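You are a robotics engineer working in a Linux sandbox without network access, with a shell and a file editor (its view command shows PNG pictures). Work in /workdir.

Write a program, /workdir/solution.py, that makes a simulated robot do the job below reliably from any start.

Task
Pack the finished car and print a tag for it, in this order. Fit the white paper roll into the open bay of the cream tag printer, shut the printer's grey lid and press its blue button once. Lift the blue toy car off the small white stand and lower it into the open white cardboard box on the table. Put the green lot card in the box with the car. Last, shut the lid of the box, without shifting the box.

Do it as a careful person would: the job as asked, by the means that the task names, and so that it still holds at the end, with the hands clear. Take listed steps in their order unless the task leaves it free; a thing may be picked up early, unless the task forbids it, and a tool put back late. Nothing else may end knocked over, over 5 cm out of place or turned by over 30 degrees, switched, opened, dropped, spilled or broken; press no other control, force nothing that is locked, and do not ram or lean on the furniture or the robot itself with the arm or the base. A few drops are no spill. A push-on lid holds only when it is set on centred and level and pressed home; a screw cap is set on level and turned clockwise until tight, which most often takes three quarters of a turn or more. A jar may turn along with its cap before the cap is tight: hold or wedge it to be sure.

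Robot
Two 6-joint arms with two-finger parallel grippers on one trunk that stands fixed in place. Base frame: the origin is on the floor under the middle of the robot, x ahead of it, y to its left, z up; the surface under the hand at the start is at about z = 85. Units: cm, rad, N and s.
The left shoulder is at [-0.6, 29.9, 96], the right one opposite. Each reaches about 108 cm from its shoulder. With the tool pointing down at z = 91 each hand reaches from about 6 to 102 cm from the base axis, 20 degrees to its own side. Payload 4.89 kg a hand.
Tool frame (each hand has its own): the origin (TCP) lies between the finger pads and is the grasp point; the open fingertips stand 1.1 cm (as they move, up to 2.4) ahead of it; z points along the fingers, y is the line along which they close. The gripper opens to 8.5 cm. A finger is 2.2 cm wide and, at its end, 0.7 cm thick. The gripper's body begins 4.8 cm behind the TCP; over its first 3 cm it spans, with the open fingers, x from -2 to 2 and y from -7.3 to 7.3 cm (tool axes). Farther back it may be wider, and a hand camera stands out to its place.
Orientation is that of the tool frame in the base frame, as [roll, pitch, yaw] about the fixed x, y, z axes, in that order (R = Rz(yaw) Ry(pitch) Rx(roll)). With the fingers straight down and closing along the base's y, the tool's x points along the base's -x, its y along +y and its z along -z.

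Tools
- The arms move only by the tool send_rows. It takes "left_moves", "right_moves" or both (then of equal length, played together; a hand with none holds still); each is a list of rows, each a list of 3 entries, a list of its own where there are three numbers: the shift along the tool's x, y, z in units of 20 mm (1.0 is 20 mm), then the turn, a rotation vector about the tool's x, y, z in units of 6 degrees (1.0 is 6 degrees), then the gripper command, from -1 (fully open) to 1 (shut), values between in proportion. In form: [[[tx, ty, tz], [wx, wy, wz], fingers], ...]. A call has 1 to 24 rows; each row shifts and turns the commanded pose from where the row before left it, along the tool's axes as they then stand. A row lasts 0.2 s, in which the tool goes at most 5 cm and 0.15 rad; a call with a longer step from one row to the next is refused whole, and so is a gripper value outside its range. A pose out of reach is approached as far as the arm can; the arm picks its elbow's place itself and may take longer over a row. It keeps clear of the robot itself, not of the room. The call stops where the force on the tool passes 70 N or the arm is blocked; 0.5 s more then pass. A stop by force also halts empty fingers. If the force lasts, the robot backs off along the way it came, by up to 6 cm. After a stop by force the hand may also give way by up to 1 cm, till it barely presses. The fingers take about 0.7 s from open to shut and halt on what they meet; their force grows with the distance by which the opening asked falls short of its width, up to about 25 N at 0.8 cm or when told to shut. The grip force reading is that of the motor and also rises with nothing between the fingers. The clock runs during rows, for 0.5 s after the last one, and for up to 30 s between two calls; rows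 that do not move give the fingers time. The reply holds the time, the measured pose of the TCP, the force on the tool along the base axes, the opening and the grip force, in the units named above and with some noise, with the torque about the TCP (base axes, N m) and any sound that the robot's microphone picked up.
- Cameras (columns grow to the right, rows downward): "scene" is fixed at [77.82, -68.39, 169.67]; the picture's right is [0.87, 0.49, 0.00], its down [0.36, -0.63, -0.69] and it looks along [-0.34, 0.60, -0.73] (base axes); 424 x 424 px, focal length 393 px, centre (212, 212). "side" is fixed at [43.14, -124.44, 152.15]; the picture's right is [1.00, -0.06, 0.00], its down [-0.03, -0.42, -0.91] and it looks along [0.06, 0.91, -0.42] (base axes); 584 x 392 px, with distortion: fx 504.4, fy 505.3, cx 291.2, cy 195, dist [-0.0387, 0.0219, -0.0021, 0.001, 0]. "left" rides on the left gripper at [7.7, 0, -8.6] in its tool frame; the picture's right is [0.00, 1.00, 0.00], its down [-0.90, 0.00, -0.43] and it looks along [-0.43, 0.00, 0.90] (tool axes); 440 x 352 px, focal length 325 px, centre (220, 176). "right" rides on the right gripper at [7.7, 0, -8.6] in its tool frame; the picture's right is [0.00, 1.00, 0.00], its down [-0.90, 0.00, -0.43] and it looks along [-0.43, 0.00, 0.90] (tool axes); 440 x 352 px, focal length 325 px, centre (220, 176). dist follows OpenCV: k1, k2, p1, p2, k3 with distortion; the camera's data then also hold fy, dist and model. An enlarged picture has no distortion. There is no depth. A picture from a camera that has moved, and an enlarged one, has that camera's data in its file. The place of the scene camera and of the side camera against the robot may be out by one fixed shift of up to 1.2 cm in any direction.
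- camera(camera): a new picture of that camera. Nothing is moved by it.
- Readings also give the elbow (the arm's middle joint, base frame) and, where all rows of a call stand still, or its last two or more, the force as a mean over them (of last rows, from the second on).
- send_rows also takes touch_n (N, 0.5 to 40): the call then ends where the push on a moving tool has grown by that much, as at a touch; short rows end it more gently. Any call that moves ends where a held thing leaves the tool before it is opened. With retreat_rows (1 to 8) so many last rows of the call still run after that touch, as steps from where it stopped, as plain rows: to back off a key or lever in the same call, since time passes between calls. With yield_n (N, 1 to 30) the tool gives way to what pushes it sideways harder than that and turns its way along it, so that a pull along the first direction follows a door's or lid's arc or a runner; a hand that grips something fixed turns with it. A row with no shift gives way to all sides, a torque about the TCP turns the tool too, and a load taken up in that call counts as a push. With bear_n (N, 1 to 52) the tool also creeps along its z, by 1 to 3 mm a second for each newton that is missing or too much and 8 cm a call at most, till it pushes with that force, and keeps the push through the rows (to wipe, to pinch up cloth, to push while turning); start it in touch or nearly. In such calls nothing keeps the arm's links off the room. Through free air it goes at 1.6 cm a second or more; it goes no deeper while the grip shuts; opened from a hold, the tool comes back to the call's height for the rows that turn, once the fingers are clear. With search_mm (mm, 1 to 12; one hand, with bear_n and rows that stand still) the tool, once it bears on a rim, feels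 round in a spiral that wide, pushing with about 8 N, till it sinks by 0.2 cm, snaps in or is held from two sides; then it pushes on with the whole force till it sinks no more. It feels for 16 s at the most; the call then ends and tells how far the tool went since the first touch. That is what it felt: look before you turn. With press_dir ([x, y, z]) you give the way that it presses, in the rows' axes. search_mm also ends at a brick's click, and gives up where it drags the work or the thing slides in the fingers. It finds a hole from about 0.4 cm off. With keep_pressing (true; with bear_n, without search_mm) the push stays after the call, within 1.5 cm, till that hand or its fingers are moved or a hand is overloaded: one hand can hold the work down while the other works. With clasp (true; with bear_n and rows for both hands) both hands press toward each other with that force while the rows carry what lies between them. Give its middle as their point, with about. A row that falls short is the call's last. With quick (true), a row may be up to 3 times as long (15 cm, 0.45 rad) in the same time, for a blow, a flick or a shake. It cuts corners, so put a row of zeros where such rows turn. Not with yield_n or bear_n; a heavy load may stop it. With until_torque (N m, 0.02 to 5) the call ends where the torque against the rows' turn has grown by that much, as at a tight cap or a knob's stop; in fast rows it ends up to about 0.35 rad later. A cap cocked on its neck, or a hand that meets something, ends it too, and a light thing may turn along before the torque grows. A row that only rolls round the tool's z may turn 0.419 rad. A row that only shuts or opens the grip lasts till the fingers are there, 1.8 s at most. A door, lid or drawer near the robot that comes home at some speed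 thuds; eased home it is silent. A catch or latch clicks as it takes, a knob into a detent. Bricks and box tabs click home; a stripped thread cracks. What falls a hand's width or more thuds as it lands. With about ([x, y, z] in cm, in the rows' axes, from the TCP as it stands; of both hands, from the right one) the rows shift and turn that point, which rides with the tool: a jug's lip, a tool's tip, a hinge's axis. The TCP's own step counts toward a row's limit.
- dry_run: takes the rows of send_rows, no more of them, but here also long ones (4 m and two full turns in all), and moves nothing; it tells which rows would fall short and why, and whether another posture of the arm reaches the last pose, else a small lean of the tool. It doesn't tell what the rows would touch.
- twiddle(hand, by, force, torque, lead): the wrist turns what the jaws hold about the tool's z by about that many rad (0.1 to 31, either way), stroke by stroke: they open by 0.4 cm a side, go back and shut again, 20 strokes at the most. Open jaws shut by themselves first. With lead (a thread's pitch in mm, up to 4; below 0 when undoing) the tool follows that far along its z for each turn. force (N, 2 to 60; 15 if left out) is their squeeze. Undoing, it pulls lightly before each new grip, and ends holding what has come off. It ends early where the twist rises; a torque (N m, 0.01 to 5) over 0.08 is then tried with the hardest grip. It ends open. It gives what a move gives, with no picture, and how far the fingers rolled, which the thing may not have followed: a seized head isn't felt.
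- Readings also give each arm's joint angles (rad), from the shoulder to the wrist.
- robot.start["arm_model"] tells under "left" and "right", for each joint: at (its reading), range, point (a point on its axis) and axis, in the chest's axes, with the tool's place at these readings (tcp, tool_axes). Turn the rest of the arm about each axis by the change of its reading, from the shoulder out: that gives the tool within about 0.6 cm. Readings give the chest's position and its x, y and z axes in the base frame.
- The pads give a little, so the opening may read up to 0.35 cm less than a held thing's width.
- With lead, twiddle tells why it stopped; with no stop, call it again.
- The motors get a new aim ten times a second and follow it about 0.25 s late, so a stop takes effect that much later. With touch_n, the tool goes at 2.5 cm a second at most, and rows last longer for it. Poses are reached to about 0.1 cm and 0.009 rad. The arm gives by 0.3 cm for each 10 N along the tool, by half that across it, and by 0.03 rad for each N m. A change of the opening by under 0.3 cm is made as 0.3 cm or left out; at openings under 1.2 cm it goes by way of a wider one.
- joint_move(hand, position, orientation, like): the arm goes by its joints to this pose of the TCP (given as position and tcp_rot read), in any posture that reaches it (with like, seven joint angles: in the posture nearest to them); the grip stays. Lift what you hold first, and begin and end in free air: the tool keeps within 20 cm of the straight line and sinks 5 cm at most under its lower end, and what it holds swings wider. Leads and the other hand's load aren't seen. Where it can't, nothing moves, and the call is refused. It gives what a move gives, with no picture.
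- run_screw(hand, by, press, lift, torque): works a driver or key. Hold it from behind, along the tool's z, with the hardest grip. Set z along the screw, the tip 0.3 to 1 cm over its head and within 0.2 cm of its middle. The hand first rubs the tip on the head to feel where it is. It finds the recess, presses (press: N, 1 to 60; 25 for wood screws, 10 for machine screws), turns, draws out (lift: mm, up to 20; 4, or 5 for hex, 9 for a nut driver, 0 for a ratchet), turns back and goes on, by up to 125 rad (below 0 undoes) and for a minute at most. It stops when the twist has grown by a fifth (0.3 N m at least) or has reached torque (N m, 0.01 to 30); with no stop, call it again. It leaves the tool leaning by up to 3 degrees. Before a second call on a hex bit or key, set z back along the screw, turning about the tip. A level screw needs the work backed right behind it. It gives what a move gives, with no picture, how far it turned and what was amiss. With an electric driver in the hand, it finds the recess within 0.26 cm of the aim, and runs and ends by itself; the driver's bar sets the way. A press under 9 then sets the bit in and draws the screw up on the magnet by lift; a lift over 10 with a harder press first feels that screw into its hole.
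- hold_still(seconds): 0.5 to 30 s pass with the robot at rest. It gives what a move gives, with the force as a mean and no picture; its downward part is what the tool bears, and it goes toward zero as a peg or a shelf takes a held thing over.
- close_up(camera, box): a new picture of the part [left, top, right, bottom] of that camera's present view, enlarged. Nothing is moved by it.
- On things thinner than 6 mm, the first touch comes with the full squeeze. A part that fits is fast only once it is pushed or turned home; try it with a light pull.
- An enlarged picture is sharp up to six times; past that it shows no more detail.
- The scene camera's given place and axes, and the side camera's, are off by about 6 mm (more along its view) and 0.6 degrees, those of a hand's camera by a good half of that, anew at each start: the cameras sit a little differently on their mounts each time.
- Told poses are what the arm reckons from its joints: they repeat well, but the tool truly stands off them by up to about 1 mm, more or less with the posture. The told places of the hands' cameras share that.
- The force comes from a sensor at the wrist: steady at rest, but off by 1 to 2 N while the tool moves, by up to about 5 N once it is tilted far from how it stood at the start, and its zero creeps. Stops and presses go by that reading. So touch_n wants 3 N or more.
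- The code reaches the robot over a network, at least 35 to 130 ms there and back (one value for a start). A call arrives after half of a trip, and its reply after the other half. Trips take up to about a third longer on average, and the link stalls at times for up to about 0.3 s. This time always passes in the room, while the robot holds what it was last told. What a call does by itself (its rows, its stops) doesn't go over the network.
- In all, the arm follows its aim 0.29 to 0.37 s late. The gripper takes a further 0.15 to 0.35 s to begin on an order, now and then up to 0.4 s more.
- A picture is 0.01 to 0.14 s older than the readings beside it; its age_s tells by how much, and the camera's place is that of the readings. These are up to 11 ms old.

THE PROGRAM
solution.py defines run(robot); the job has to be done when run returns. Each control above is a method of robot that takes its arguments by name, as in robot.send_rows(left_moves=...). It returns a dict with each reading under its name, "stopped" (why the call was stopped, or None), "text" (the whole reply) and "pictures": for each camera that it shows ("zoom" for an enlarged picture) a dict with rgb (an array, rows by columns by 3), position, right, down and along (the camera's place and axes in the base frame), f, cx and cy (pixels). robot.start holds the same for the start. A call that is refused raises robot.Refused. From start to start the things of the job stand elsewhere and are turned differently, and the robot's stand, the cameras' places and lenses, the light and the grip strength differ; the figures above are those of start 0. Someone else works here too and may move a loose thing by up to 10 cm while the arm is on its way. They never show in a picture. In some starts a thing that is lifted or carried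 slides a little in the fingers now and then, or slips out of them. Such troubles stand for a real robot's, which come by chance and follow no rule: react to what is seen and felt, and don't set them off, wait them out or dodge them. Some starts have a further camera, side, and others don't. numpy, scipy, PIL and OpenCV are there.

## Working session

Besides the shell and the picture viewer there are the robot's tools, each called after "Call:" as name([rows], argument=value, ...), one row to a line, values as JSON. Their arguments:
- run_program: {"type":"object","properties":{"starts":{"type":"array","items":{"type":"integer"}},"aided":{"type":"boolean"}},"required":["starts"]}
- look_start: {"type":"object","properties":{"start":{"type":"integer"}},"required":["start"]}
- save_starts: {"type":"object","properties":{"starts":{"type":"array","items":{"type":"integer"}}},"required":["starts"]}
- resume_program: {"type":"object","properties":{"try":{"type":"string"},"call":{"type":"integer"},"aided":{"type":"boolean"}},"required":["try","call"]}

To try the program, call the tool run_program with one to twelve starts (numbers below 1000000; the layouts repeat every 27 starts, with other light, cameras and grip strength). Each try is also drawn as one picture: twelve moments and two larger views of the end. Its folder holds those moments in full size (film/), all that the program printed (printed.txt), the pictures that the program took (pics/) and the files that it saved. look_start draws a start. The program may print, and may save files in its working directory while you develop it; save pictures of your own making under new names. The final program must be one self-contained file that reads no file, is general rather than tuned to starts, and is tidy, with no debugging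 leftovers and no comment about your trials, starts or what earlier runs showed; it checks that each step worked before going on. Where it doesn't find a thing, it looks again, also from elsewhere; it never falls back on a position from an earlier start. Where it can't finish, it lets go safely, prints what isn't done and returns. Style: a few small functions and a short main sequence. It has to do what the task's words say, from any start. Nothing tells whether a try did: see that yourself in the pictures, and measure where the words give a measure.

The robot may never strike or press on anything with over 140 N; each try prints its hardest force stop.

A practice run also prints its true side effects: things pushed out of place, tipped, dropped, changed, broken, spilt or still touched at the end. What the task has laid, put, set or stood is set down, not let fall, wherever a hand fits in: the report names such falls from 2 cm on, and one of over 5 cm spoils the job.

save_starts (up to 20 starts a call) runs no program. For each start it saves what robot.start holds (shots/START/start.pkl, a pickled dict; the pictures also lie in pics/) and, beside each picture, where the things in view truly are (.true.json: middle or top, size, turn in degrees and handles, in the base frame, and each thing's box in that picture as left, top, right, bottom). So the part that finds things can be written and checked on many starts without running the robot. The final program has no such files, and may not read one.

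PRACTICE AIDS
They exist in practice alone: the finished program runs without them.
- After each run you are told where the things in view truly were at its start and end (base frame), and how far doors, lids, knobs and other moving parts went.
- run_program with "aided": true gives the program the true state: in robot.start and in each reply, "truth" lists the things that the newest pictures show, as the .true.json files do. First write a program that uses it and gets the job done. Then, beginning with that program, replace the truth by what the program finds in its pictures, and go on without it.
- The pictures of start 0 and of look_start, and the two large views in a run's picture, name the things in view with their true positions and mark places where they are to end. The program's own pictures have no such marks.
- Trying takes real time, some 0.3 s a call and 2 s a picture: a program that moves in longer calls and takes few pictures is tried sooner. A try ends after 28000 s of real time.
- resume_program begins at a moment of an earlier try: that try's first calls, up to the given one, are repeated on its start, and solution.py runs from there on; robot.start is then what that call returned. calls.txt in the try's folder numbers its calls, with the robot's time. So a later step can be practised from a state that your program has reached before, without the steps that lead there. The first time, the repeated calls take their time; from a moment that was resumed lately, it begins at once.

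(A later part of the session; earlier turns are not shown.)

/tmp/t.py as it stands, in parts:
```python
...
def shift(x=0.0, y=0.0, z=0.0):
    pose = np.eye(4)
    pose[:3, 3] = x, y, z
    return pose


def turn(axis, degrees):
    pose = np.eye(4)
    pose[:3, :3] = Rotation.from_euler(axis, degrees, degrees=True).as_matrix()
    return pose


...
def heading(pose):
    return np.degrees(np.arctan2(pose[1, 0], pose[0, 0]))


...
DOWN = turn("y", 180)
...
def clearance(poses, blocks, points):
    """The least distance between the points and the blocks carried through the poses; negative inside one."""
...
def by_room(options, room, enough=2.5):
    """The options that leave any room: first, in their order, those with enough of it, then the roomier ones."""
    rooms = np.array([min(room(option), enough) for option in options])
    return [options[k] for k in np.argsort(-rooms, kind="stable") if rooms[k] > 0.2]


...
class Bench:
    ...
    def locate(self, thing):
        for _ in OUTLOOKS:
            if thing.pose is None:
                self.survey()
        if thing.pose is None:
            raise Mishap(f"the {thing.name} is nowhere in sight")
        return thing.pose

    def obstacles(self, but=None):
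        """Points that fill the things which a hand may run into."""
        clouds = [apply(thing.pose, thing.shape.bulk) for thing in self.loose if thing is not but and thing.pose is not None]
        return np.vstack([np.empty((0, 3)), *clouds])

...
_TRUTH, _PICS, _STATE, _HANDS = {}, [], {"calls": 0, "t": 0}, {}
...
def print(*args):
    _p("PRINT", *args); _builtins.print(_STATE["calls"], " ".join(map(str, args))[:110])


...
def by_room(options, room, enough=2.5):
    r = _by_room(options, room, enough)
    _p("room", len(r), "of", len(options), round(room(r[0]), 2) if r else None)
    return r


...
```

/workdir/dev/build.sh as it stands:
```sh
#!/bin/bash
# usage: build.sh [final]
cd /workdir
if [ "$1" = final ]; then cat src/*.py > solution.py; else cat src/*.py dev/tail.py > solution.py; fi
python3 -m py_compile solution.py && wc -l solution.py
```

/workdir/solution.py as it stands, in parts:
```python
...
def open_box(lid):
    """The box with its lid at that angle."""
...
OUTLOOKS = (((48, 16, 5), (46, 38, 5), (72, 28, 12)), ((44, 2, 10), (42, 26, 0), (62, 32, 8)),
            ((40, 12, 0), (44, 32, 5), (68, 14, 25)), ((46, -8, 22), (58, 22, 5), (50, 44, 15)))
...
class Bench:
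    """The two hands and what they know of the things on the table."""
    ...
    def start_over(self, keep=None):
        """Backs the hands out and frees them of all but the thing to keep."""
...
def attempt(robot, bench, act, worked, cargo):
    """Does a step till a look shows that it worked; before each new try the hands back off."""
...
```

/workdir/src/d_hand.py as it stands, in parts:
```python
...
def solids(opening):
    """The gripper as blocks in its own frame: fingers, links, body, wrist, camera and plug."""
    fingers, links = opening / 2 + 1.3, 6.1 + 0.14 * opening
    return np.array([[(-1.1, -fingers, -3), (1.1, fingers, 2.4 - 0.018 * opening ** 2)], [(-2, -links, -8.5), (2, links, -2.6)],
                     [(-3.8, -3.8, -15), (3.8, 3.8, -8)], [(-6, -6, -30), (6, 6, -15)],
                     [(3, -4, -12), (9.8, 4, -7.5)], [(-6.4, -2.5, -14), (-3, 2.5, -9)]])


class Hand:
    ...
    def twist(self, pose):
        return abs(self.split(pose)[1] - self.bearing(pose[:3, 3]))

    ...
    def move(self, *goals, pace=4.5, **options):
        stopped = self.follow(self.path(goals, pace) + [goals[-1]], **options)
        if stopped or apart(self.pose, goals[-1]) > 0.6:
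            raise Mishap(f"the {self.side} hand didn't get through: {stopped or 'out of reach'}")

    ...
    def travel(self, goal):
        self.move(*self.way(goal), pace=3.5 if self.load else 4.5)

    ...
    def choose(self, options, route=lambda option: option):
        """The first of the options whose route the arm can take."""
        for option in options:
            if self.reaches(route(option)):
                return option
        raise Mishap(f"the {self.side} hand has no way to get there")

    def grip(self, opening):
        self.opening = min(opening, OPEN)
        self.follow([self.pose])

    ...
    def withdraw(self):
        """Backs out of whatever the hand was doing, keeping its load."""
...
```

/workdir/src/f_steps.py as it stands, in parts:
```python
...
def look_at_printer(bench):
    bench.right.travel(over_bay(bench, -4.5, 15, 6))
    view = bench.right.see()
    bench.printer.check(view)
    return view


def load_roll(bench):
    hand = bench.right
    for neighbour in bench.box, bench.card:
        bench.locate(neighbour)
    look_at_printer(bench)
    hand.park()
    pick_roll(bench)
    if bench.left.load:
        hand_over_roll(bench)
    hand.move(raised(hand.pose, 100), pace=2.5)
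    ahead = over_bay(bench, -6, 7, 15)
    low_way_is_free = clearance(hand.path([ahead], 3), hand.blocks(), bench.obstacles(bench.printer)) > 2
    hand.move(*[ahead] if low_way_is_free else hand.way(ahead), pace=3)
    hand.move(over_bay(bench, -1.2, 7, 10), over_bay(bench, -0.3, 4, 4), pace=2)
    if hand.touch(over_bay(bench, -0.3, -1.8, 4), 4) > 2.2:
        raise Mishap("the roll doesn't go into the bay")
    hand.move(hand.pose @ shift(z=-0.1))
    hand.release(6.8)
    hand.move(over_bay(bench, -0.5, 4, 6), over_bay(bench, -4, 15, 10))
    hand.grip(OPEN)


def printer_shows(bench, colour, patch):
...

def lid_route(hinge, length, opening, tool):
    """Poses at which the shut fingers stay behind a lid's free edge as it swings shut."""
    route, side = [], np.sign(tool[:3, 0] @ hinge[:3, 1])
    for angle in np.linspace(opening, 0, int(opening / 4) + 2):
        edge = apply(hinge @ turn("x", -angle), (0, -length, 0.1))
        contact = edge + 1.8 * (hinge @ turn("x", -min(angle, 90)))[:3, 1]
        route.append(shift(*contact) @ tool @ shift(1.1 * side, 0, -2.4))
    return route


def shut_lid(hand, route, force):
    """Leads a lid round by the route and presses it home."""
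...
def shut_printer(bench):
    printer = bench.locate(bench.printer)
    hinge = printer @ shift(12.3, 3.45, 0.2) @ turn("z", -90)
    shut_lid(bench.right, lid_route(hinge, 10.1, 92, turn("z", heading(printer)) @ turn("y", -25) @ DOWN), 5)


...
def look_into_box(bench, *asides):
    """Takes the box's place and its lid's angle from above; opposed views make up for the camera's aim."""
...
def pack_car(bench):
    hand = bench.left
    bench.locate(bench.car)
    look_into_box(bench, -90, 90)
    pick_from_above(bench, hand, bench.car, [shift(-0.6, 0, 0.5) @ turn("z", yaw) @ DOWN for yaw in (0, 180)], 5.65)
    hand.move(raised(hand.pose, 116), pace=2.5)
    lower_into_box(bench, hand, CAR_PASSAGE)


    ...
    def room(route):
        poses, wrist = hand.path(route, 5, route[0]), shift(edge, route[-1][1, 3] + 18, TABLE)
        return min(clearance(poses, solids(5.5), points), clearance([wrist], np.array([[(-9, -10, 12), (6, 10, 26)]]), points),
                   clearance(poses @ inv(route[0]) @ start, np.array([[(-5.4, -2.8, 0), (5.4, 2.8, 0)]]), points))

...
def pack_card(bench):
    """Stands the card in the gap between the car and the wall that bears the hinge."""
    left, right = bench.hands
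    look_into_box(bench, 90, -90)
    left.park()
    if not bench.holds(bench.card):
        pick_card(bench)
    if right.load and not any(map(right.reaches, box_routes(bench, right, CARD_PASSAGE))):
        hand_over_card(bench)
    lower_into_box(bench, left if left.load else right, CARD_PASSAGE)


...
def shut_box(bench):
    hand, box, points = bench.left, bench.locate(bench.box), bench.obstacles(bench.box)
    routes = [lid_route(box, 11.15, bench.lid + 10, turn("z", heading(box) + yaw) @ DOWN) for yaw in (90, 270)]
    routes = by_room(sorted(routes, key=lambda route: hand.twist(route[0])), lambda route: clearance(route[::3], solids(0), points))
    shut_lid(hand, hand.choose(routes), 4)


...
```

```bash
cd /workdir && cp -r src old/src078 && python3 - <<'E'
p='src/f_steps.py'
s=open(p).read()
def rep(a,b):
    global s
    assert s.count(a)==1,(a,s.count(a))
    s=s.replace(a,b)
rep('''def lid_route(hinge, length, opening, tool):
    """Poses at which the shut fingers stay behind a lid's free edge as it swings shut."""
    route, side = [], np.sign(tool[:3, 0] @ hinge[:3, 1])
    for angle in np.linspace(opening, 0, int(opening / 4) + 2):
''','''def lid_route(hinge, length, start, end, tool):
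    """Poses at which the shut fingers stay behind a lid's free edge as it swings from one angle to another."""
    route, side = [], np.sign(tool[:3, 0] @ hinge[:3, 1])
    for angle in np.linspace(start, end, int(abs(end - start) / 4) + 2):
''')
rep('lid_route(hinge, 10.1, 92, turn(','lid_route(hinge, 10.1, 92, 0, turn(')
rep('''    return view


# How a thing goes into the box''','''    return view


def box_lid_route(bench, start, end, ahead=0):
    """The left hand's route behind the box's lid, or so far ahead of that, with the hand facing the way that has room."""
    hand, box, points = bench.left, bench.locate(bench.box), bench.obstacles(bench.box)
    routes = [lid_route(box @ shift(y=-ahead), 11.15, start, end, turn("z", heading(box) + yaw) @ DOWN) for yaw in (90, 270)]
    routes.sort(key=lambda route: hand.twist(route[0]))
    return hand.choose(by_room(routes, lambda route: clearance(route[::3], solids(0), points)))


def ready_box(bench, *asides):
    """Looks into the box; a lid so upright that its flap would catch on a hand is pushed back by that flap."""
    hand = bench.left
    look_into_box(bench, *asides)
    if bench.lid < 97 and not hand.load:
        route = box_lid_route(bench, bench.lid - 12, 101, ahead=4.1)
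        hand.grip(0)
        hand.travel(route[0])
        hand.move(*route[1:], route[0], pace=0.5, touch_n=5)
        hand.withdraw()
        look_into_box(bench, *asides)


# How a thing goes into the box''')
rep('''    look_into_box(bench, -90, 90)
''','''    ready_box(bench, -90, 90)
''')
rep('''    look_into_box(bench, 90, -90)
''','''    ready_box(bench, 90, -90)
''')
rep('''    hand, box, points = bench.left, bench.locate(bench.box), bench.obstacles(bench.box)
    routes = [lid_route(box, 11.15, bench.lid + 10, turn("z", heading(box) + yaw) @ DOWN) for yaw in (90, 270)]
    routes = by_room(sorted(routes, key=lambda route: hand.twist(route[0])), lambda route: clearance(route[::3], solids(0), points))
    shut_lid(hand, hand.choose(routes), 4)
''','''    shut_lid(bench.left, box_lid_route(bench, bench.lid + 10, 0), 4)
''')
open(p,'w').write(s)
E
dev/build.sh; cat dev/lg.sh; cat dev/inj.sh; sed -n 1,40p dev/exp_turn.py
```

```text
1218 solution.py
#!/bin/bash
# usage: lg.sh RUN [pattern]  - brief log of each start
for d in /workdir/runs/$1_start*; do echo "### $(basename $d)"; grep -v "^ *\(File\|~\|\^\|_run\|step\|raise\|Traceback\)" $d/log.txt | grep -E "${2:-.}" | cut -c1-190; done
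#!/bin/bash
cd /workdir; dev/build.sh >/dev/null; python3 - "$1" <<'P'
import sys
open('solution.py','a').write(open('dev/exp_inject.py').read().replace('__PLAN__',sys.argv[1]))
P


def _run(robot):
    bench = _resumed(robot)
    bench.start_over()
    hand = bench.right

    def truth():
        hand.look_down(np.array([33, -28, 85.]))
        t = _TRUTH["lot card"]
        yaw = (t["yaw"] + 180) % 180 - 180
        return shift(*t["centre"][:2], 85.1) @ turn("z", yaw)

    def stroke(press, opening, force, change, pace=1.2):
        card = truth(); tip = 2.4 - 0.018 * opening ** 2
        a = card @ press @ DOWN @ shift(z=-tip)
        if hand.twist(a) > 100: a = a @ turn("z", 180)
        b = card @ change @ inv(card) @ a
        hand.grip(opening); hand.travel(shift(z=3) @ a); hand.touch(shift(z=-1) @ a, 3)
        hand.follow(hand.path([shift(z=hand.pose[2, 3] - b[2, 3]) @ b], pace), bear_n=force)
        return card
    stroke(turn("z", 90), 5, 8, shift(x=-18))
    stroke(turn("z", 90), 5, 8, shift(x=-4, y=2))
    tests = [("A", turn("z", 90), 8.5, 8), ("B", shift(5, 0), 5.5, 8), ("C", shift(0, 2.4) @ turn("z", 90), 8.5, 8), ("D", turn("z", 121), 8.5, 8),
             ("E", turn("z", 90), 8.5, 3), ("F", turn("z", 90), 8.5, 20), ("G", shift(5, 0), 5.5, 20), ("H", shift(5, 0), 5.5, 3)]
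    last = None
    for k, (name, press, opening, force) in enumerate(tests):
        card = stroke(press, opening, force, turn("z", 30 * (-1) ** k))
        if last: D = inv(last[1]) @ card; print(last[0], round(heading(D)), D[:2, 3], card[:2, 3])
        last = name, card
    card = truth(); D = inv(last[1]) @ card; print(last[0], round(heading(D)), D[:2, 3])
```

```bash
cd /workdir && cat > dev/exp_lid.py <<'E'


# ---- development only: push the lid forward first, skip the printer ----
import os as _os
_rng = np.random.default_rng(int.from_bytes(_os.urandom(4), "big"))


def _run(robot):
    bench = Bench(robot)
    bench.locate(bench.car)
    look_into_box(bench, 0)
    if bench.lid > 97.5:
        target = _rng.uniform(70, 95)
        route = box_lid_route(bench, 110, target)
        hand = bench.left
        hand.grip(0); hand.travel(route[0]); hand.move(*route[1:], route[0], pace=0.5); hand.withdraw()
        look_into_box(bench, 0)
        print("pushed to", round(target), "seen", bench.lid, "true", _TRUTH["box lid"]["now"])
    steps = [("lower the car into the box", pack_car, car_is_in, bench.car),
             ("put the card in the box", pack_card, card_is_in, bench.card),
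             ("shut the box", shut_box, box_is_shut, None)]
    while steps and attempt(robot, bench, *steps[0][1:]):
        cargo = steps.pop(0)[-1]
        bench.loose = [thing for thing in bench.loose if thing is not cargo]
    bench.start_over()
    print("left:", [s[0] for s in steps])
E
dev/build.sh && cat dev/exp_lid.py >> solution.py
```

```text
1218 solution.py
```

Call:
run_program(starts=[1154,3,9,14], aided=true)

```text
start 1154: the program ran to its end; ended at 314 s after 158 calls; force stops 0; side effects: none; picture: runs/080_start1154/film.png
truly, at the start (base frame, cm): tag roll middle [47.7, -19.6, 88.0], turned 33.0 degrees; printer lid middle [89.1, -20.5, 98.4], turned to 80.0 degrees (shut 0.0, open 105.0); print button middle [77.5, -23.9, 93.5], slid to -0.0 (shut 0.0, open 0.3); toy car middle [58.7, 39.2, 91.5], turned -35.0 degrees; toy box middle [41.4, 14.8, 89.3], turned 87.0 degrees; lot card middle [39.0, -32.0, 91.7], turned -90.0 degrees; box lid middle [35.4, 15.1, 99.9], turned to 94.3 degrees (shut 0.0, open 150.0); direction switch middle [61.6, -6.5, 103.9], slid to -0.5 (shut -0.5, open 0.5); cordless screwdriver middle [63.5, -6.5, 97.5], turned -90.0 degrees; tape measure middle [39.0, -32.0, 88.3], turned -90.0 degrees; spare wheel middle [55.7, -20.3, 86.0], turned -47.0 degrees; spare wheel middle [59.1, -22.2, 86.0], turned -71.0 degrees; parts tray middle [57.5, -19.5, 86.8], turned -88.0 degrees; spare wheel middle [55.8, -16.5, 86.0], turned -82.0 degrees; spare wheel middle [59.3, -18.1, 86.0], turned -58.0 degrees; bench scale middle [63.5, -43.5, 85.9], turned -90.0 degrees
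truly, at the end (base frame, cm): tag roll middle [47.7, -19.6, 88.0], turned 33.0 degrees; printer lid middle [89.1, -20.5, 98.4], turned to 80.0 degrees (shut 0.0, open 105.0); print button middle [77.5, -23.9, 93.5], slid to -0.0 (shut 0.0, open 0.3); toy car middle [42.1, 14.7, 88.9], turned 178.0 degrees; toy box middle [41.7, 14.8, 89.3], turned 88.0 degrees; lot card middle [37.9, 15.2, 88.9], turned 88.0 degrees; box lid middle [42.3, 14.8, 93.6], turned to -0.0 degrees (shut 0.0, open 150.0); bench scale tare button middle [54.9, -49.0, 86.9], slid to -0.0 (shut 0.0, open 0.2); tape measure middle [39.0, -32.0, 88.3], turned -90.0 degrees; bench scale middle [63.5, -43.5, 85.9], turned -90.0 degrees
truly, parts that move: printer lid turns from 0 (shut) to 105 (open) degrees: 80 at the start, 80 to 80 on the way, 80 at the end; print button slides from 0 (shut) to 3 (open) mm: -0 at the start, -0 to -0 on the way, -0 at the end; box lid turns from 0 (shut) to 150 (open) degrees: 94.3 at the start, -0 to 102 on the way, -0 at the end; direction switch slides from -5 (shut) to 5 (open) mm: -5 at the start, -5 to -5 on the way, -5 at the end; rear right wheel turns from 0 (shut) to 360 (open) degrees: 0 at the start, 0 to 1.5 on the way, 1.5 at the end; front right wheel turns from 0 (shut) to 360 (open) degrees: 0 at the start, 0 to 8.4 on the way, 8.3 at the end; rear left wheel turns from 0 (shut) to 360 (open) degrees: 0 at the start, 0 to 0.3 on the way, 0.3 at the end; front left wheel turns from 0 (shut) to 360 (open) degrees: 0 at the start, 0 to 0.3 on the way, 0.3 at the end
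158 left: []

start 3: the program ran to its end; ended at 346 s after 170 calls; force stops 0; side effects: none; picture: runs/080_start3/film.png
truly, at the start (base frame, cm): tag roll middle [47.9, -18.2, 88.0], turned 16.0 degrees; printer lid middle [89.1, -20.5, 98.4], turned to 80.0 degrees (shut 0.0, open 105.0); print button middle [77.5, -23.9, 93.5], slid to -0.0 (shut 0.0, open 0.3); toy car middle [58.7, 39.2, 91.5], turned -35.0 degrees; toy box middle [38.6, 8.6, 89.3], turned -14.0 degrees; lot card middle [38.9, -32.0, 91.7], turned -90.0 degrees; box lid middle [40.2, 15.0, 99.8], turned to 100.0 degrees (shut 0.0, open 150.0); direction switch middle [61.5, -6.5, 103.9], slid to -0.5 (shut -0.5, open 0.5); cordless screwdriver middle [63.5, -6.5, 97.5], turned -90.0 degrees; start button middle [61.9, 11.5, 88.7], slid to -0.0 (shut 0.0, open 0.3); bonnet screw middle [56.8, 36.5, 92.3], turned -35.0 degrees; stop button middle [61.9, 5.5, 88.7], slid to -0.0 (shut 0.0, open 0.3); car roof middle [56.0, 21.4, 85.3], turned -80.0 degrees; tape measure middle [39.0, -32.0, 88.3], turned -90.0 degrees; front left wheel middle [58.9, 33.1, 89.7], turned to 0.0 degrees (shut 0.0, open 360.0); front right wheel middle [52.9, 37.3, 89.7], turned to 0.0 degrees (shut 0.0, open 360.0)
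truly, at the end (base frame, cm): tag roll middle [47.9, -18.2, 88.0], turned 16.0 degrees; printer lid middle [89.1, -20.5, 98.4], turned to 80.0 degrees (shut 0.0, open 105.0); print button middle [77.5, -23.9, 93.5], slid to -0.0 (shut 0.0, open 0.3); toy car middle [38.3, 8.3, 88.9], turned -104.0 degrees; toy box middle [38.6, 8.5, 89.3], turned -14.0 degrees; lot card middle [39.7, 12.3, 89.0], turned -14.0 degrees; box lid middle [38.5, 7.9, 93.6], turned to -0.0 degrees (shut 0.0, open 150.0); bench scale tare button middle [54.9, -49.0, 86.9], slid to -0.0 (shut 0.0, open 0.2); tape measure middle [39.0, -32.0, 88.3], turned -90.0 degrees; bench scale middle [63.5, -43.5, 85.9], turned -90.0 degrees
truly, parts that move: printer lid turns from 0 (shut) to 105 (open) degrees: 80 at the start, 80 to 80 on the way, 80 at the end; print button slides from 0 (shut) to 3 (open) mm: -0 at the start, -0 to -0 on the way, -0 at the end; box lid turns from 0 (shut) to 150 (open) degrees: 100 at the start, -0 to 100.5 on the way, -0 at the end; direction switch slides from -5 (shut) to 5 (open) mm: -5 at the start, -5 to -5 on the way, -5 at the end; start button slides from 0 (shut) to 3 (open) mm: -0 at the start, -0 to -0 on the way, -0 at the end; stop button slides from 0 (shut) to 3 (open) mm: -0 at the start, -0 to -0 on the way, -0 at the end; front left wheel turns from 0 (shut) to 360 (open) degrees: 0 at the start, -0.7 to 0.1 on the way, 0 at the end; front right wheel turns from 0 (shut) to 360 (open) degrees: 0 at the start, 0 to 0.2 on the way, 0.2 at the end
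42 pushed to 90 seen 88.0 true 89.6
170 left: []

start 9: the program ran to its end; ended at 343 s after 218 calls; force stops 0; side effects: box was pushed out of place; picture: runs/080_start9/film.png
truly, at the start (base frame, cm): tag roll middle [49.7, -21.3, 88.0], turned 158.0 degrees; printer lid middle [94.1, -20.5, 98.4], turned to 80.0 degrees (shut 0.0, open 105.0); print button middle [82.5, -23.9, 93.5], slid to -0.0 (shut 0.0, open 0.3); toy car middle [63.7, 39.2, 91.5], turned -35.0 degrees; toy box middle [46.2, -1.7, 89.3], turned -89.0 degrees; lot card middle [43.9, -32.0, 91.7], turned -90.0 degrees; box lid middle [52.8, -1.6, 99.8], turned to 100.0 degrees (shut 0.0, open 150.0); direction switch middle [66.5, -6.5, 103.9], slid to -0.5 (shut -0.5, open 0.5); tape measure middle [44.0, -32.0, 88.3], turned -90.0 degrees; cordless screwdriver middle [68.5, -6.5, 97.5], turned -90.0 degrees; spare wheel middle [60.7, -20.3, 86.0], turned -47.0 degrees; parts tray middle [62.5, -19.5, 86.8], turned -88.0 degrees; spare wheel middle [64.1, -22.2, 86.0], turned -71.0 degrees; spare wheel middle [60.8, -16.5, 86.0], turned -82.0 degrees; spare wheel middle [64.3, -18.1, 86.0], turned -58.0 degrees; parts tray middle [58.2, -5.0, 86.2], turned -92.0 degrees
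truly, at the end (base frame, cm): tag roll middle [49.7, -21.3, 88.0], turned 158.0 degrees; printer lid middle [94.1, -20.5, 98.4], turned to 80.0 degrees (shut 0.0, open 105.0); print button middle [82.5, -23.9, 93.5], slid to -0.0 (shut 0.0, open 0.3); toy car middle [34.1, 3.8, 88.0], turned -4.0 degrees; toy box middle [51.5, -2.5, 90.6], turned -98.0 degrees; lot card middle [43.9, -32.0, 91.7], turned -90.0 degrees; box lid middle [49.9, -2.3, 94.6], turned to -0.0 degrees (shut 0.0, open 150.0); tape measure middle [44.0, -32.0, 88.3], turned -90.0 degrees; bench scale tare button middle [59.9, -49.0, 86.9], slid to -0.0 (shut 0.0, open 0.2)
truly, parts that move: printer lid turns from 0 (shut) to 105 (open) degrees: 80 at the start, 80 to 80 on the way, 80 at the end; print button slides from 0 (shut) to 3 (open) mm: -0 at the start, -0 to -0 on the way, -0 at the end; box lid turns from 0 (shut) to 150 (open) degrees: 100 at the start, -0 to 100 on the way, -0 at the end; direction switch slides from -5 (shut) to 5 (open) mm: -5 at the start, -5 to -5 on the way, -5 at the end; bench scale tare button slides from 0 (shut) to 2 (open) mm: -0 at the start, -0 to -0 on the way, -0 at the end; front right wheel turns from 0 (shut) to 360 (open) degrees: 0 at the start, -11.5 to 0 on the way, -11.5 at the end; front left wheel turns from 0 (shut) to 360 (open) degrees: 0 at the start, -2 to 0 on the way, -2 at the end; rear right wheel turns from 0 (shut) to 360 (open) degrees: 0 at the start, -9.8 to 0 on the way, -9.7 at the end
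42 pushed to 70 seen 54.0 true 70.3
51 Trouble: the box has moved
66 Trouble: the box has moved
104 Trouble: the box is no longer in sight
116 Trouble: the car slipped out of the fingers
176 Trouble: the left hand has no way to get there
188 Trouble: the left hand has no way to get there
200 Trouble: the left hand has no way to get there
212 Trouble: the left hand has no way to get there
218 left: ['lower the car into the box', 'put the card in the box', 'shut the box']

start 14: the program ran to its end; ended at 1722 s after 811 calls; force stops 0; side effects: none; picture: runs/080_start14/film.png
truly, at the start (base frame, cm): tag roll middle [43.4, -4.2, 88.0], turned 14.0 degrees; printer roll bay top [84.4, -20.5, 86.4], turned -90.0 degrees; printer lid middle [89.1, -20.5, 98.4], turned to 80.0 degrees (shut 0.0, open 105.0); print button middle [77.5, -23.9, 93.5], slid to -0.0 (shut 0.0, open 0.3); toy car middle [58.7, 39.2, 91.5], turned -35.0 degrees; toy box middle [36.5, 18.6, 89.3], turned -94.0 degrees; lot card middle [39.0, -32.0, 91.7], turned -90.0 degrees; box lid middle [43.1, 18.2, 99.8], turned to 100.0 degrees (shut 0.0, open 150.0); direction switch middle [61.6, -6.5, 103.9], slid to -0.5 (shut -0.5, open 0.5); cordless screwdriver middle [63.5, -6.5, 97.5], turned -90.0 degrees; tape measure middle [39.0, -32.0, 88.3], turned -90.0 degrees; spare wheel middle [55.7, -20.3, 86.0], turned -47.0 degrees; spare wheel middle [59.1, -22.2, 86.0], turned -71.0 degrees; start button middle [61.9, 11.5, 88.7], slid to -0.0 (shut 0.0, open 0.3); parts tray middle [57.5, -19.5, 86.8], turned -88.0 degrees; spare wheel middle [55.8, -16.5, 86.0], turned -82.0 degrees
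truly, at the end (base frame, cm): tag roll middle [43.4, -4.2, 88.0], turned 14.0 degrees; printer roll bay top [84.4, -20.5, 86.4], turned -90.0 degrees; printer lid middle [89.1, -20.5, 98.4], turned to 80.0 degrees (shut 0.0, open 105.0); print button middle [77.5, -23.9, 93.5], slid to -0.0 (shut 0.0, open 0.3); toy car middle [35.5, 18.5, 88.9], turned 177.0 degrees; toy box middle [36.0, 18.3, 89.3], turned -94.0 degrees; lot card middle [32.3, 18.4, 91.3], turned 86.0 degrees; box lid middle [46.9, 17.6, 96.9], turned to 150.0 degrees (shut 0.0, open 150.0); bench scale tare button middle [54.9, -49.0, 86.9], slid to -0.0 (shut 0.0, open 0.2); tape measure middle [39.0, -32.0, 88.3], turned -90.0 degrees; bench scale middle [63.5, -43.5, 85.9], turned -90.0 degrees; bonnet screw middle [35.7, 21.8, 89.7], turned 177.0 degrees
truly, parts that move: printer lid turns from 0 (shut) to 105 (open) degrees: 80 at the start, 80 to 80 on the way, 80 at the end; print button slides from 0 (shut) to 3 (open) mm: -0 at the start, -0 to -0 on the way, -0 at the end; box lid turns from 0 (shut) to 150 (open) degrees: 100 at the start, 79.7 to 150 on the way, 150 at the end; direction switch slides from -5 (shut) to 5 (open) mm: -5 at the start, -5 to -5 on the way, -5 at the end; start button slides from 0 (shut) to 3 (open) mm: -0 at the start, -0 to -0 on the way, -0 at the end; rear right wheel turns from 0 (shut) to 360 (open) degrees: 0 at the start, -2.8 to 1.6 on the way, 0.8 at the end; front right wheel turns from 0 (shut) to 360 (open) degrees: 0 at the start, 0 to 21.7 on the way, 21.5 at the end; rear left wheel turns from 0 (shut) to 360 (open) degrees: 0 at the start, -2.2 to 1.5 on the way, -1.9 at the end
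42 pushed to 79 seen 83.0 true 79.7
69 Trouble: the box has moved
124 Trouble: the left hand didn't get through: out of reach
218 Trouble: the left hand didn't get through: out of reach
312 Trouble: the left hand didn't get through: out of reach
406 Trouble: the left hand didn't get through: out of reach
500 Trouble: the left hand didn't get through: out of reach
811 left: ['shut the box']
```

```bash
cd /workdir && for s in 1154 3; do echo "## $s"; grep -E "BOXMEAN|box|Trouble|stopped" runs/080_start$s/log.txt | cut -c1-170 | head -16; done; for s in 9 14; do echo "## $s"; grep -E "BOXMEAN|box|Trouble|stopped|==" runs/080_start$s/log.txt | cut -c1-170 | head -44; done
```

```text
## 1154
[25] find box q 0.56 at [36.17 15.16 93.7 ] 87 err [ 0.09 -0.36 -0.  ] 0.1
[29] check (other 0.60) box q 0.60 at [35.7  15.09 93.7 ] 87 err [-0.01  0.11 -0.  ] 0.3
[29] BOXMEAN1 lid 93.0 true 94.3 box q 0.00 at [35.7  15.09 93.7 ] 87 err [-0.01  0.11 -0.  ] 0.3
[34] check (other 0.64) box q 0.64 at [35.61 14.83 93.7 ] 87 err [-0.27  0.18 -0.  ] 0.1
[38] check (other 0.00) box q 0.71 at [35.49 15.26 93.7 ] 87 err [ 0.15  0.32 -0.  ] 0.3
[38] BOXMEAN2 lid 93.0 true 94.3 box q 0.00 at [35.55 15.05 93.7 ] 87 err [-0.06  0.25 -0.  ] 0.2
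[42] t=72.7 TRUTH box lid [34.7, 15.2, 99.8] by 0.7 yaw None tilt None now 101.0
[51] check (other 0.48) box q 0.48 at [35.92 14.81 93.7 ] 87 err [-0.28 -0.12 -0.  ] 0.0
[55] check (other 0.59) box q 0.58 at [35.86 15.25 93.7 ] 87 err [ 0.16 -0.04 -0.  ] 0.3
[55] BOXMEAN2 lid 101.0 true 101.0 box q 0.00 at [35.89 15.03 93.7 ] 87 err [-0.06 -0.08 -0.  ] 0.2
[76] lower_into_box (other 0.47) box q 0.47 at [35.47 15.2  93.7 ] 88 err [ 0.09  0.34 -0.  ] 1.4
[78] lower_into_box (other 0.28) box q 0.42 at [35.42 15.52 93.7 ] 87 err [ 0.41  0.41 -0.  ] 0.5
[81] t=148.8 TRUTH toy box [41.4, 14.9, 89.3] by 0.1 yaw 87.0 tilt 0 now None
[81] t=148.8 send_rows stopped=stopped in row 6 (left hand): TOUCH [] w=5.64,8.53
[82] t=150.5 TRUTH toy box [41.6, 14.8, 89.3] by 0.2 yaw 87.0 tilt 0 now None
[83] t=155.0 TRUTH toy box [41.7, 14.8, 89.3] by 0.1 yaw 88.0 tilt 0 now None
## 3
[25] find box q 0.45 at [39.79 13.91 93.7 ] -14 err [-0.13 -0.16 -0.  ] 0.4
[29] check (other 0.00) box q 0.75 at [39.69 14.01 93.7 ] -14 err [-0.25 -0.09 -0.  ] 0.3
[29] BOXMEAN1 lid 100.0 true 100.0 box q 0.00 at [39.69 14.01 93.7 ] -14 err [-0.25 -0.09 -0.  ] 0.3
[33] t=53.7 TRUTH box lid [39.9, 13.9, 99.9] by 1.1 yaw None tilt None now 89.6
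[42] check (other 0.45) box q 0.49 at [39.74 14.31 93.7 ] -14 err [-0.28  0.22 -0.  ] 0.3
[42] BOXMEAN1 lid 88.0 true 89.6 box q 0.00 at [39.74 14.31 93.7 ] -14 err [-0.28  0.22 -0.  ] 0.3
[47] check (other 0.53) box q 0.53 at [39.82 14.65 93.7 ] -13 err [-0.28  0.56 -0.  ] 0.6
[51] check (other 0.44) box q 0.44 at [39.96 13.67 93.7 ] -14 err [ 0.1  -0.35 -0.  ] 0.3
[51] BOXMEAN2 lid 92.0 true 89.6 box q 0.00 at [39.89 14.16 93.7 ] -14 err [-0.09  0.11 -0.  ] 0.4
[56] t=107.4 TRUTH box lid [40.2, 15.0, 99.8] by 1.1 yaw None tilt None now 100.2
[66] check (other 0.52) box q 0.51 at [39.52 14.29 93.7 ] -14 err [-0.48  0.15 -0.  ] 0.3
[70] check (other 0.56) box q 0.56 at [40.08 13.99 93.7 ] -14 err [ 0.14 -0.01 -0.  ] 0.1
[70] BOXMEAN2 lid 100.0 true 100.2 box q 0.00 at [39.8  14.14 93.7 ] -14 err [-0.17  0.07 -0.  ] 0.2
[90] lower_into_box (other 0.63) box q 0.64 at [39.6  14.18 93.7 ] -13 err [-0.38  0.06 -0.  ] 0.6
[92] lower_into_box (other 0.32) box q 0.47 at [39.58 14.12 93.7 ] -13 err [-0.38 -0.01 -0.  ] 0.8
[95] t=184.2 send_rows stopped=stopped in row 7 (left hand): TOUCH [] w=5.64,8.52
## 9
[25] find box q 0.60 at [51.92 -1.7  93.7 ] -89 err [ 0.1   0.12 -0.  ] -0.3
[29] check (other 0.62) box q 0.62 at [51.73 -1.75 93.7 ] -89 err [ 0.15 -0.07 -0.  ] 0.0
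[29] BOXMEAN1 lid 100.0 true 100.0 box q 0.00 at [51.73 -1.75 93.7 ] -89 err [ 0.15 -0.07 -0.  ] 0.0
[33] t=54.4 TRUTH box lid [49.8, -1.7, 99.6] by 3.0 yaw None tilt None now 72.2
[34] t=59.6 TRUTH box lid [49.6, -1.7, 99.5] by 0.2 yaw None tilt None now 70.3
[42] check (other 0.39) box q 0.26 at [46.5  -1.93 93.7 ] -90 err [ 0.24 -5.31 -0.  ] -0.7
[42] BOXMEAN1 lid 54.0 true 70.3 box q 0.00 at [46.5  -1.93 93.7 ] -90 err [ 0.24 -5.31 -0.  ] -0.7
[42] == pack_car t 76.9 cpu 10.5
[47] check (other 0.39) box q 0.40 at [44.36 -1.84 93.7 ] -90 err [ 0.11 -7.44 -0.  ] -0.9
[51] check (other 0.43) box q 0.44 at [43.23  2.69 93.7 ] -90 err [-4.44 -8.49 -0.  ] -1.3
[51] PRINT Trouble: the box has moved
[62] check (other 0.49) box q 0.40 at [42.76  1.47 93.7 ] -90 err [-3.23 -8.98 -0.  ] -1.2
[66] check (other 0.44) box q 0.33 at [40.46 -1.71 93.7 ] 91 err [ -0.09 -11.34  -0.  ] 179.7
[66] PRINT Trouble: the box has moved
[77] check (other 0.41) box q 0.41 at [40.31 -1.84 93.7 ] 91 err [  0.04 -11.49  -0.  ] 180.0
[81] check (other 0.39) box q 0.37 at [40.37 -1.87 93.7 ] 91 err [  0.07 -11.43  -0.  ] 179.8
[81] BOXMEAN2 lid 102.0 true 70.3 box q 0.00 at [40.34 -1.86 93.7 ] 91 err [  0.06 -11.46  -0.  ] 179.9
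[102] lower_into_box (other 0.31) box q 0.27 at [40.25 -1.5  93.7 ] 91 err [ -0.31 -11.55  -0.  ] 179.9
[103] t=198.3 TRUTH toy box [48.7, -1.7, 89.3] by 2.5 yaw -89.0 tilt 0 now None
[103] t=198.3 TRUTH box lid [48.2, -1.7, 95.0] by 4.7 yaw None tilt None now 12.6
[104] lost box 0.18352038239779536 0.22916075128023744
[104] PRINT Trouble: the box is no longer in sight
[105] t=204.0 TRUTH box lid [48.1, -1.7, 94.3] by 0.7 yaw None tilt None now 6.1
[116] t=228.7 TRUTH toy box [49.8, -1.7, 89.3] by 1.1 yaw -89.0 tilt 0 now None
[116] t=228.7 TRUTH box lid [49.2, -1.7, 93.6] by 1.3 yaw None tilt None now -0.0
[116] t=228.7 send_rows stopped=stopped in row 13 (left hand): the held thing left the tool ['heard: thud'] w=7.45,8.5
[116] PRINT Trouble: the car slipped out of the fingers
[117] t=230.2 TRUTH toy box [51.5, -2.5, 90.6] by 2.3 yaw -98.0 tilt 14 now None
[117] t=230.2 TRUTH box lid [49.9, -2.3, 94.6] by 1.4 yaw None tilt None now -0.0
[148] find box q 0.30 at [ 66.55 -44.8   93.7 ] -180 err [39.79 15.19 -0.  ] -81.6
[171] find box q 0.34 at [ 21.69 -40.27  93.7 ] -91 err [ 41.55 -29.86  -0.  ] 7.3
[176] PRINT Trouble: the left hand has no way to get there
[188] PRINT Trouble: the left hand has no way to get there
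[200] PRINT Trouble: the left hand has no way to get there
[212] PRINT Trouble: the left hand has no way to get there
[218] PRINT left: ['lower the car into the box', 'put the card in the box', 'shut the box']
## 14
[25] find box q 0.60 at [42.34 18.19 93.7 ] -94 err [-0.    0.26 -0.  ] 0.2
[29] check (other 0.00) box q 0.66 at [42.15 18.21 93.7 ] -94 err [-0.01  0.07 -0.  ] 0.4
[29] BOXMEAN1 lid 100.0 true 100.0 box q 0.00 at [42.15 18.21 93.7 ] -94 err [-0.01  0.07 -0.  ] 0.4
[33] t=55.7 TRUTH box lid [40.9, 18.3, 99.8] by 2.2 yaw None tilt None now 79.7
[42] check (other 0.32) box q 0.34 at [41.65 18.23 93.7 ] -94 err [ 0.01 -0.44 -0.  ] 0.2
[42] BOXMEAN1 lid 83.0 true 79.7 box q 0.00 at [41.65 18.23 93.7 ] -94 err [ 0.01 -0.44 -0.  ] 0.2
[42] == pack_car t 74.5 cpu 9.8
[47] check (other 0.51) box q 0.53 at [41.94 18.23 93.7 ] -92 err [-0.01 -0.15 -0.  ] 1.7
[51] check (other 0.56) box q 0.48 at [41.75 18.38 93.7 ] -94 err [-0.14 -0.35 -0.  ] 0.2
[51] BOXMEAN2 lid 83.0 true 79.7 box q 0.00 at [41.85 18.3  93.7 ] -93 err [-0.08 -0.25 -0.  ] 0.9
[55] t=108.3 TRUTH box lid [42.9, 18.2, 99.8] by 2.0 yaw None tilt None now 98.7
[65] check (other 0.51) box q 0.43 at [41.7  17.99 93.7 ] -94 err [ 0.25 -0.37 -0.  ] -0.3
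[69] check (other 0.58) box q 0.40 at [30.85 19.04 93.7 ] 86 err [ -0.04 -11.26  -0.  ] -179.8
[69] PRINT Trouble: the box has moved
[80] check (other 0.49) box q 0.56 at [30.14 18.75 93.7 ] 87 err [  0.29 -11.96  -0.  ] -179.0
[84] check (other 0.43) box q 0.50 at [29.75 19.31 93.7 ] 85 err [ -0.24 -12.39  -0.  ] 179.2
[84] BOXMEAN2 lid 85.0 true 98.7 box q 0.00 at [29.94 19.03 93.7 ] 86 err [  0.02 -12.17  -0.  ] -179.9
[98] check (other 0.48) box q 0.54 at [29.74 18.83 93.7 ] 86 err [  0.24 -12.36  -0.  ] -179.9
[102] check (other 0.45) box q 0.55 at [29.63 19.18 93.7 ] 86 err [ -0.1  -12.49  -0.  ] -180.0
[102] BOXMEAN2 lid 85.0 true 98.7 box q 0.00 at [29.69 19.   93.7 ] 86 err [  0.07 -12.43  -0.  ] -179.9
[123] lower_into_box (other 0.39) box q 0.42 at [30.61 18.79 93.7 ] 88 err [  0.22 -11.49  -0.  ] -177.9
[124] PRINT Trouble: the left hand didn't get through: out of reach
[125] t=268.4 TRUTH toy box [36.5, 18.5, 89.3] by 0.1 yaw -94.0 tilt 0 now None
[137] t=295.6 send_rows stopped=stopped in row 11 (left hand): TOUCH [] w=5.67,8.53
[146] check (other 0.47) box q 0.54 at [30.21 18.8  93.7 ] 87 err [  0.14 -11.9   -0.  ] -179.0
[146] BOXMEAN1 lid 85.0 true 99.0 box q 0.00 at [30.21 18.8  93.7 ] 87 err [  0.14 -11.9   -0.  ] -179.0
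[174] check (other 0.48) box q 0.54 at [29.82 18.77 93.7 ] 86 err [  0.19 -12.29  -0.  ] -179.7
[178] check (other 0.45) box q 0.53 at [29.53 19.13 93.7 ] 86 err [ -0.15 -12.59  -0.  ] 179.9
[178] BOXMEAN2 lid 85.0 true 99.0 box q 0.00 at [29.68 18.95 93.7 ] 86 err [  0.02 -12.44  -0.  ] -179.9
[192] check (other 0.47) box q 0.58 at [29.67 18.78 93.7 ] 86 err [  0.19 -12.43  -0.  ] -180.0
[196] check (other 0.44) box q 0.52 at [29.5  19.18 93.7 ] 86 err [ -0.19 -12.63  -0.  ] 179.6
[196] BOXMEAN2 lid 85.0 true 99.0 box q 0.00 at [29.59 18.98 93.7 ] 86 err [  0.   -12.53  -0.  ] 179.8
[217] lower_into_box (other 0.40) box q 0.42 at [30.58 19.05 93.7 ] 88 err [ -0.14 -11.54  -0.  ] -178.3
[218] PRINT Trouble: the left hand didn't get through: out of reach
[219] t=460.4 TRUTH toy box [36.4, 18.5, 89.3] by 0.1 yaw -94.0 tilt 0 now None
[222] t=464.5 TRUTH toy box [36.4, 18.4, 89.3] by 0.1 yaw -94.0 tilt 0 now None
[223] t=466.5 TRUTH toy box [36.4, 18.5, 89.3] by 0.1 yaw -94.0 tilt 0 now None
[231] t=487.6 send_rows stopped=stopped in row 12 (left hand): TOUCH [] w=5.65,8.53
[240] check (other 0.46) box q 0.54 at [30.2  18.71 93.7 ] 87 err [  0.23 -11.8   -0.  ] -178.9
[240] BOXMEAN1 lid 85.0 true 99.5 box q 0.00 at [30.2  18.71 93.7 ] 87 err [  0.23 -11.8   -0.  ] -178.9
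[268] check (other 0.51) box q 0.57 at [29.74 18.83 93.7 ] 85 err [  0.13 -12.26  -0.  ] 179.3
[272] check (other 0.44) box q 0.54 at [29.55 18.98 93.7 ] 86 err [ -0.01 -12.46  -0.  ] -179.9
[272] BOXMEAN2 lid 85.0 true 99.5 box q 0.00 at [29.65 18.91 93.7 ] 86 err [  0.06 -12.36  -0.  ] 179.7
[286] check (other 0.43) box q 0.53 at [29.6  18.77 93.7 ] 86 err [  0.21 -12.4   -0.  ] 179.6
```

```bash
cd /workdir && grep -HE "box q .* -?1[5-8][0-9]\.[0-9]$" runs/0[0-7]*/log.txt | cut -c1-190 | awk -F: '{c[$1]++; if(c[$1]<=1) print}' | head -20; echo; grep -hE "(check|lower_into_box) \(other .*\) box q" runs/0[4-7]*/log.txt | sed -E 's/.*\] (check|lower_into_box) \(other ([0-9.]+)\) box q ([0-9.]+).*err \[ *([-0-9.]+) +([-0-9.]+).*/\1 \2 \3 \4 \5/' | awk '{n[$1]++; if($2>$3+0.1){m[$1]++; if($4*$4+$5*$5>1.5) print "bad",$0}} END{for(k in n) print k,n[k],m[k]}'; cat dev/t_false.py | head -30
```

```text
runs/015_start8/log.txt:  [10] box q 0.33 at [28.4  14.57 93.7 ] 91 err [ -0.17 -11.6   -0.  ] -180.0
runs/016_start8/log.txt:[16] find box q 0.37 at [28.38 14.62 93.7 ] 91 err [ -0.22 -11.62  -0.  ] 179.7
runs/046_start80/log.txt:[22] find box q 0.23 at [31.64 38.93 93.7 ] -90 err [ 40.96 -16.76  -0.  ] 158.8
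runs/057_start1025/log.txt:[25] find box q 0.26 at [31.7  40.25 93.7 ] -90 err [ 42.16 -17.29  -0.  ] 159.3

check 543 
lower_into_box 240 
exec(open('/workdir/dev/rl.py').read())
V=views('045_start16'); v=V[136]
T=tp(v.truth['lot card'])
p,q=find(CARD,[v],T[:2,3],13); print(p,q)
p2,q2=fit(CARD.outline,T,np.multiply(CARD.spread,.7),[v]); print(p2,q2)
print(v.pose[:3,3], apply(inv(p),v.pose[:3,3]))
cv2.imwrite('/workdir/view/m1.png',draw(v,[(CARD.outline,p),(CARD.outline,p2)]))
```

```bash
cd /workdir && python3 - <<'E'
p='src/f_steps.py'
s=open(p).read()
a='''        hand.withdraw()
        look_into_box(bench, *asides)
'''
assert s.count(a)==1
s=s.replace(a,'''        hand.withdraw()
        bench.box.shape = open_box(100)
        look_into_box(bench, *asides)
''')
open(p,'w').write(s)
p='dev/exp_lid.py'
s=open(p).read()
s=s.replace('uniform(70, 95)','uniform(84, 96)').replace('''        look_into_box(bench, 0)
        print("pushed to", round(target), "seen", bench.lid, "true", _TRUTH["box lid"]["now"])
''','''        bench.box.pose = None
        bench.box.shape = bench.box.shapes[0]
        bench.outlooks = cycle(OUTLOOKS)
        print("pushed to", round(target))
''')
open(p,'w').write(s)
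E
dev/build.sh && cat dev/exp_lid.py >> solution.py
```

```text
1219 solution.py
```

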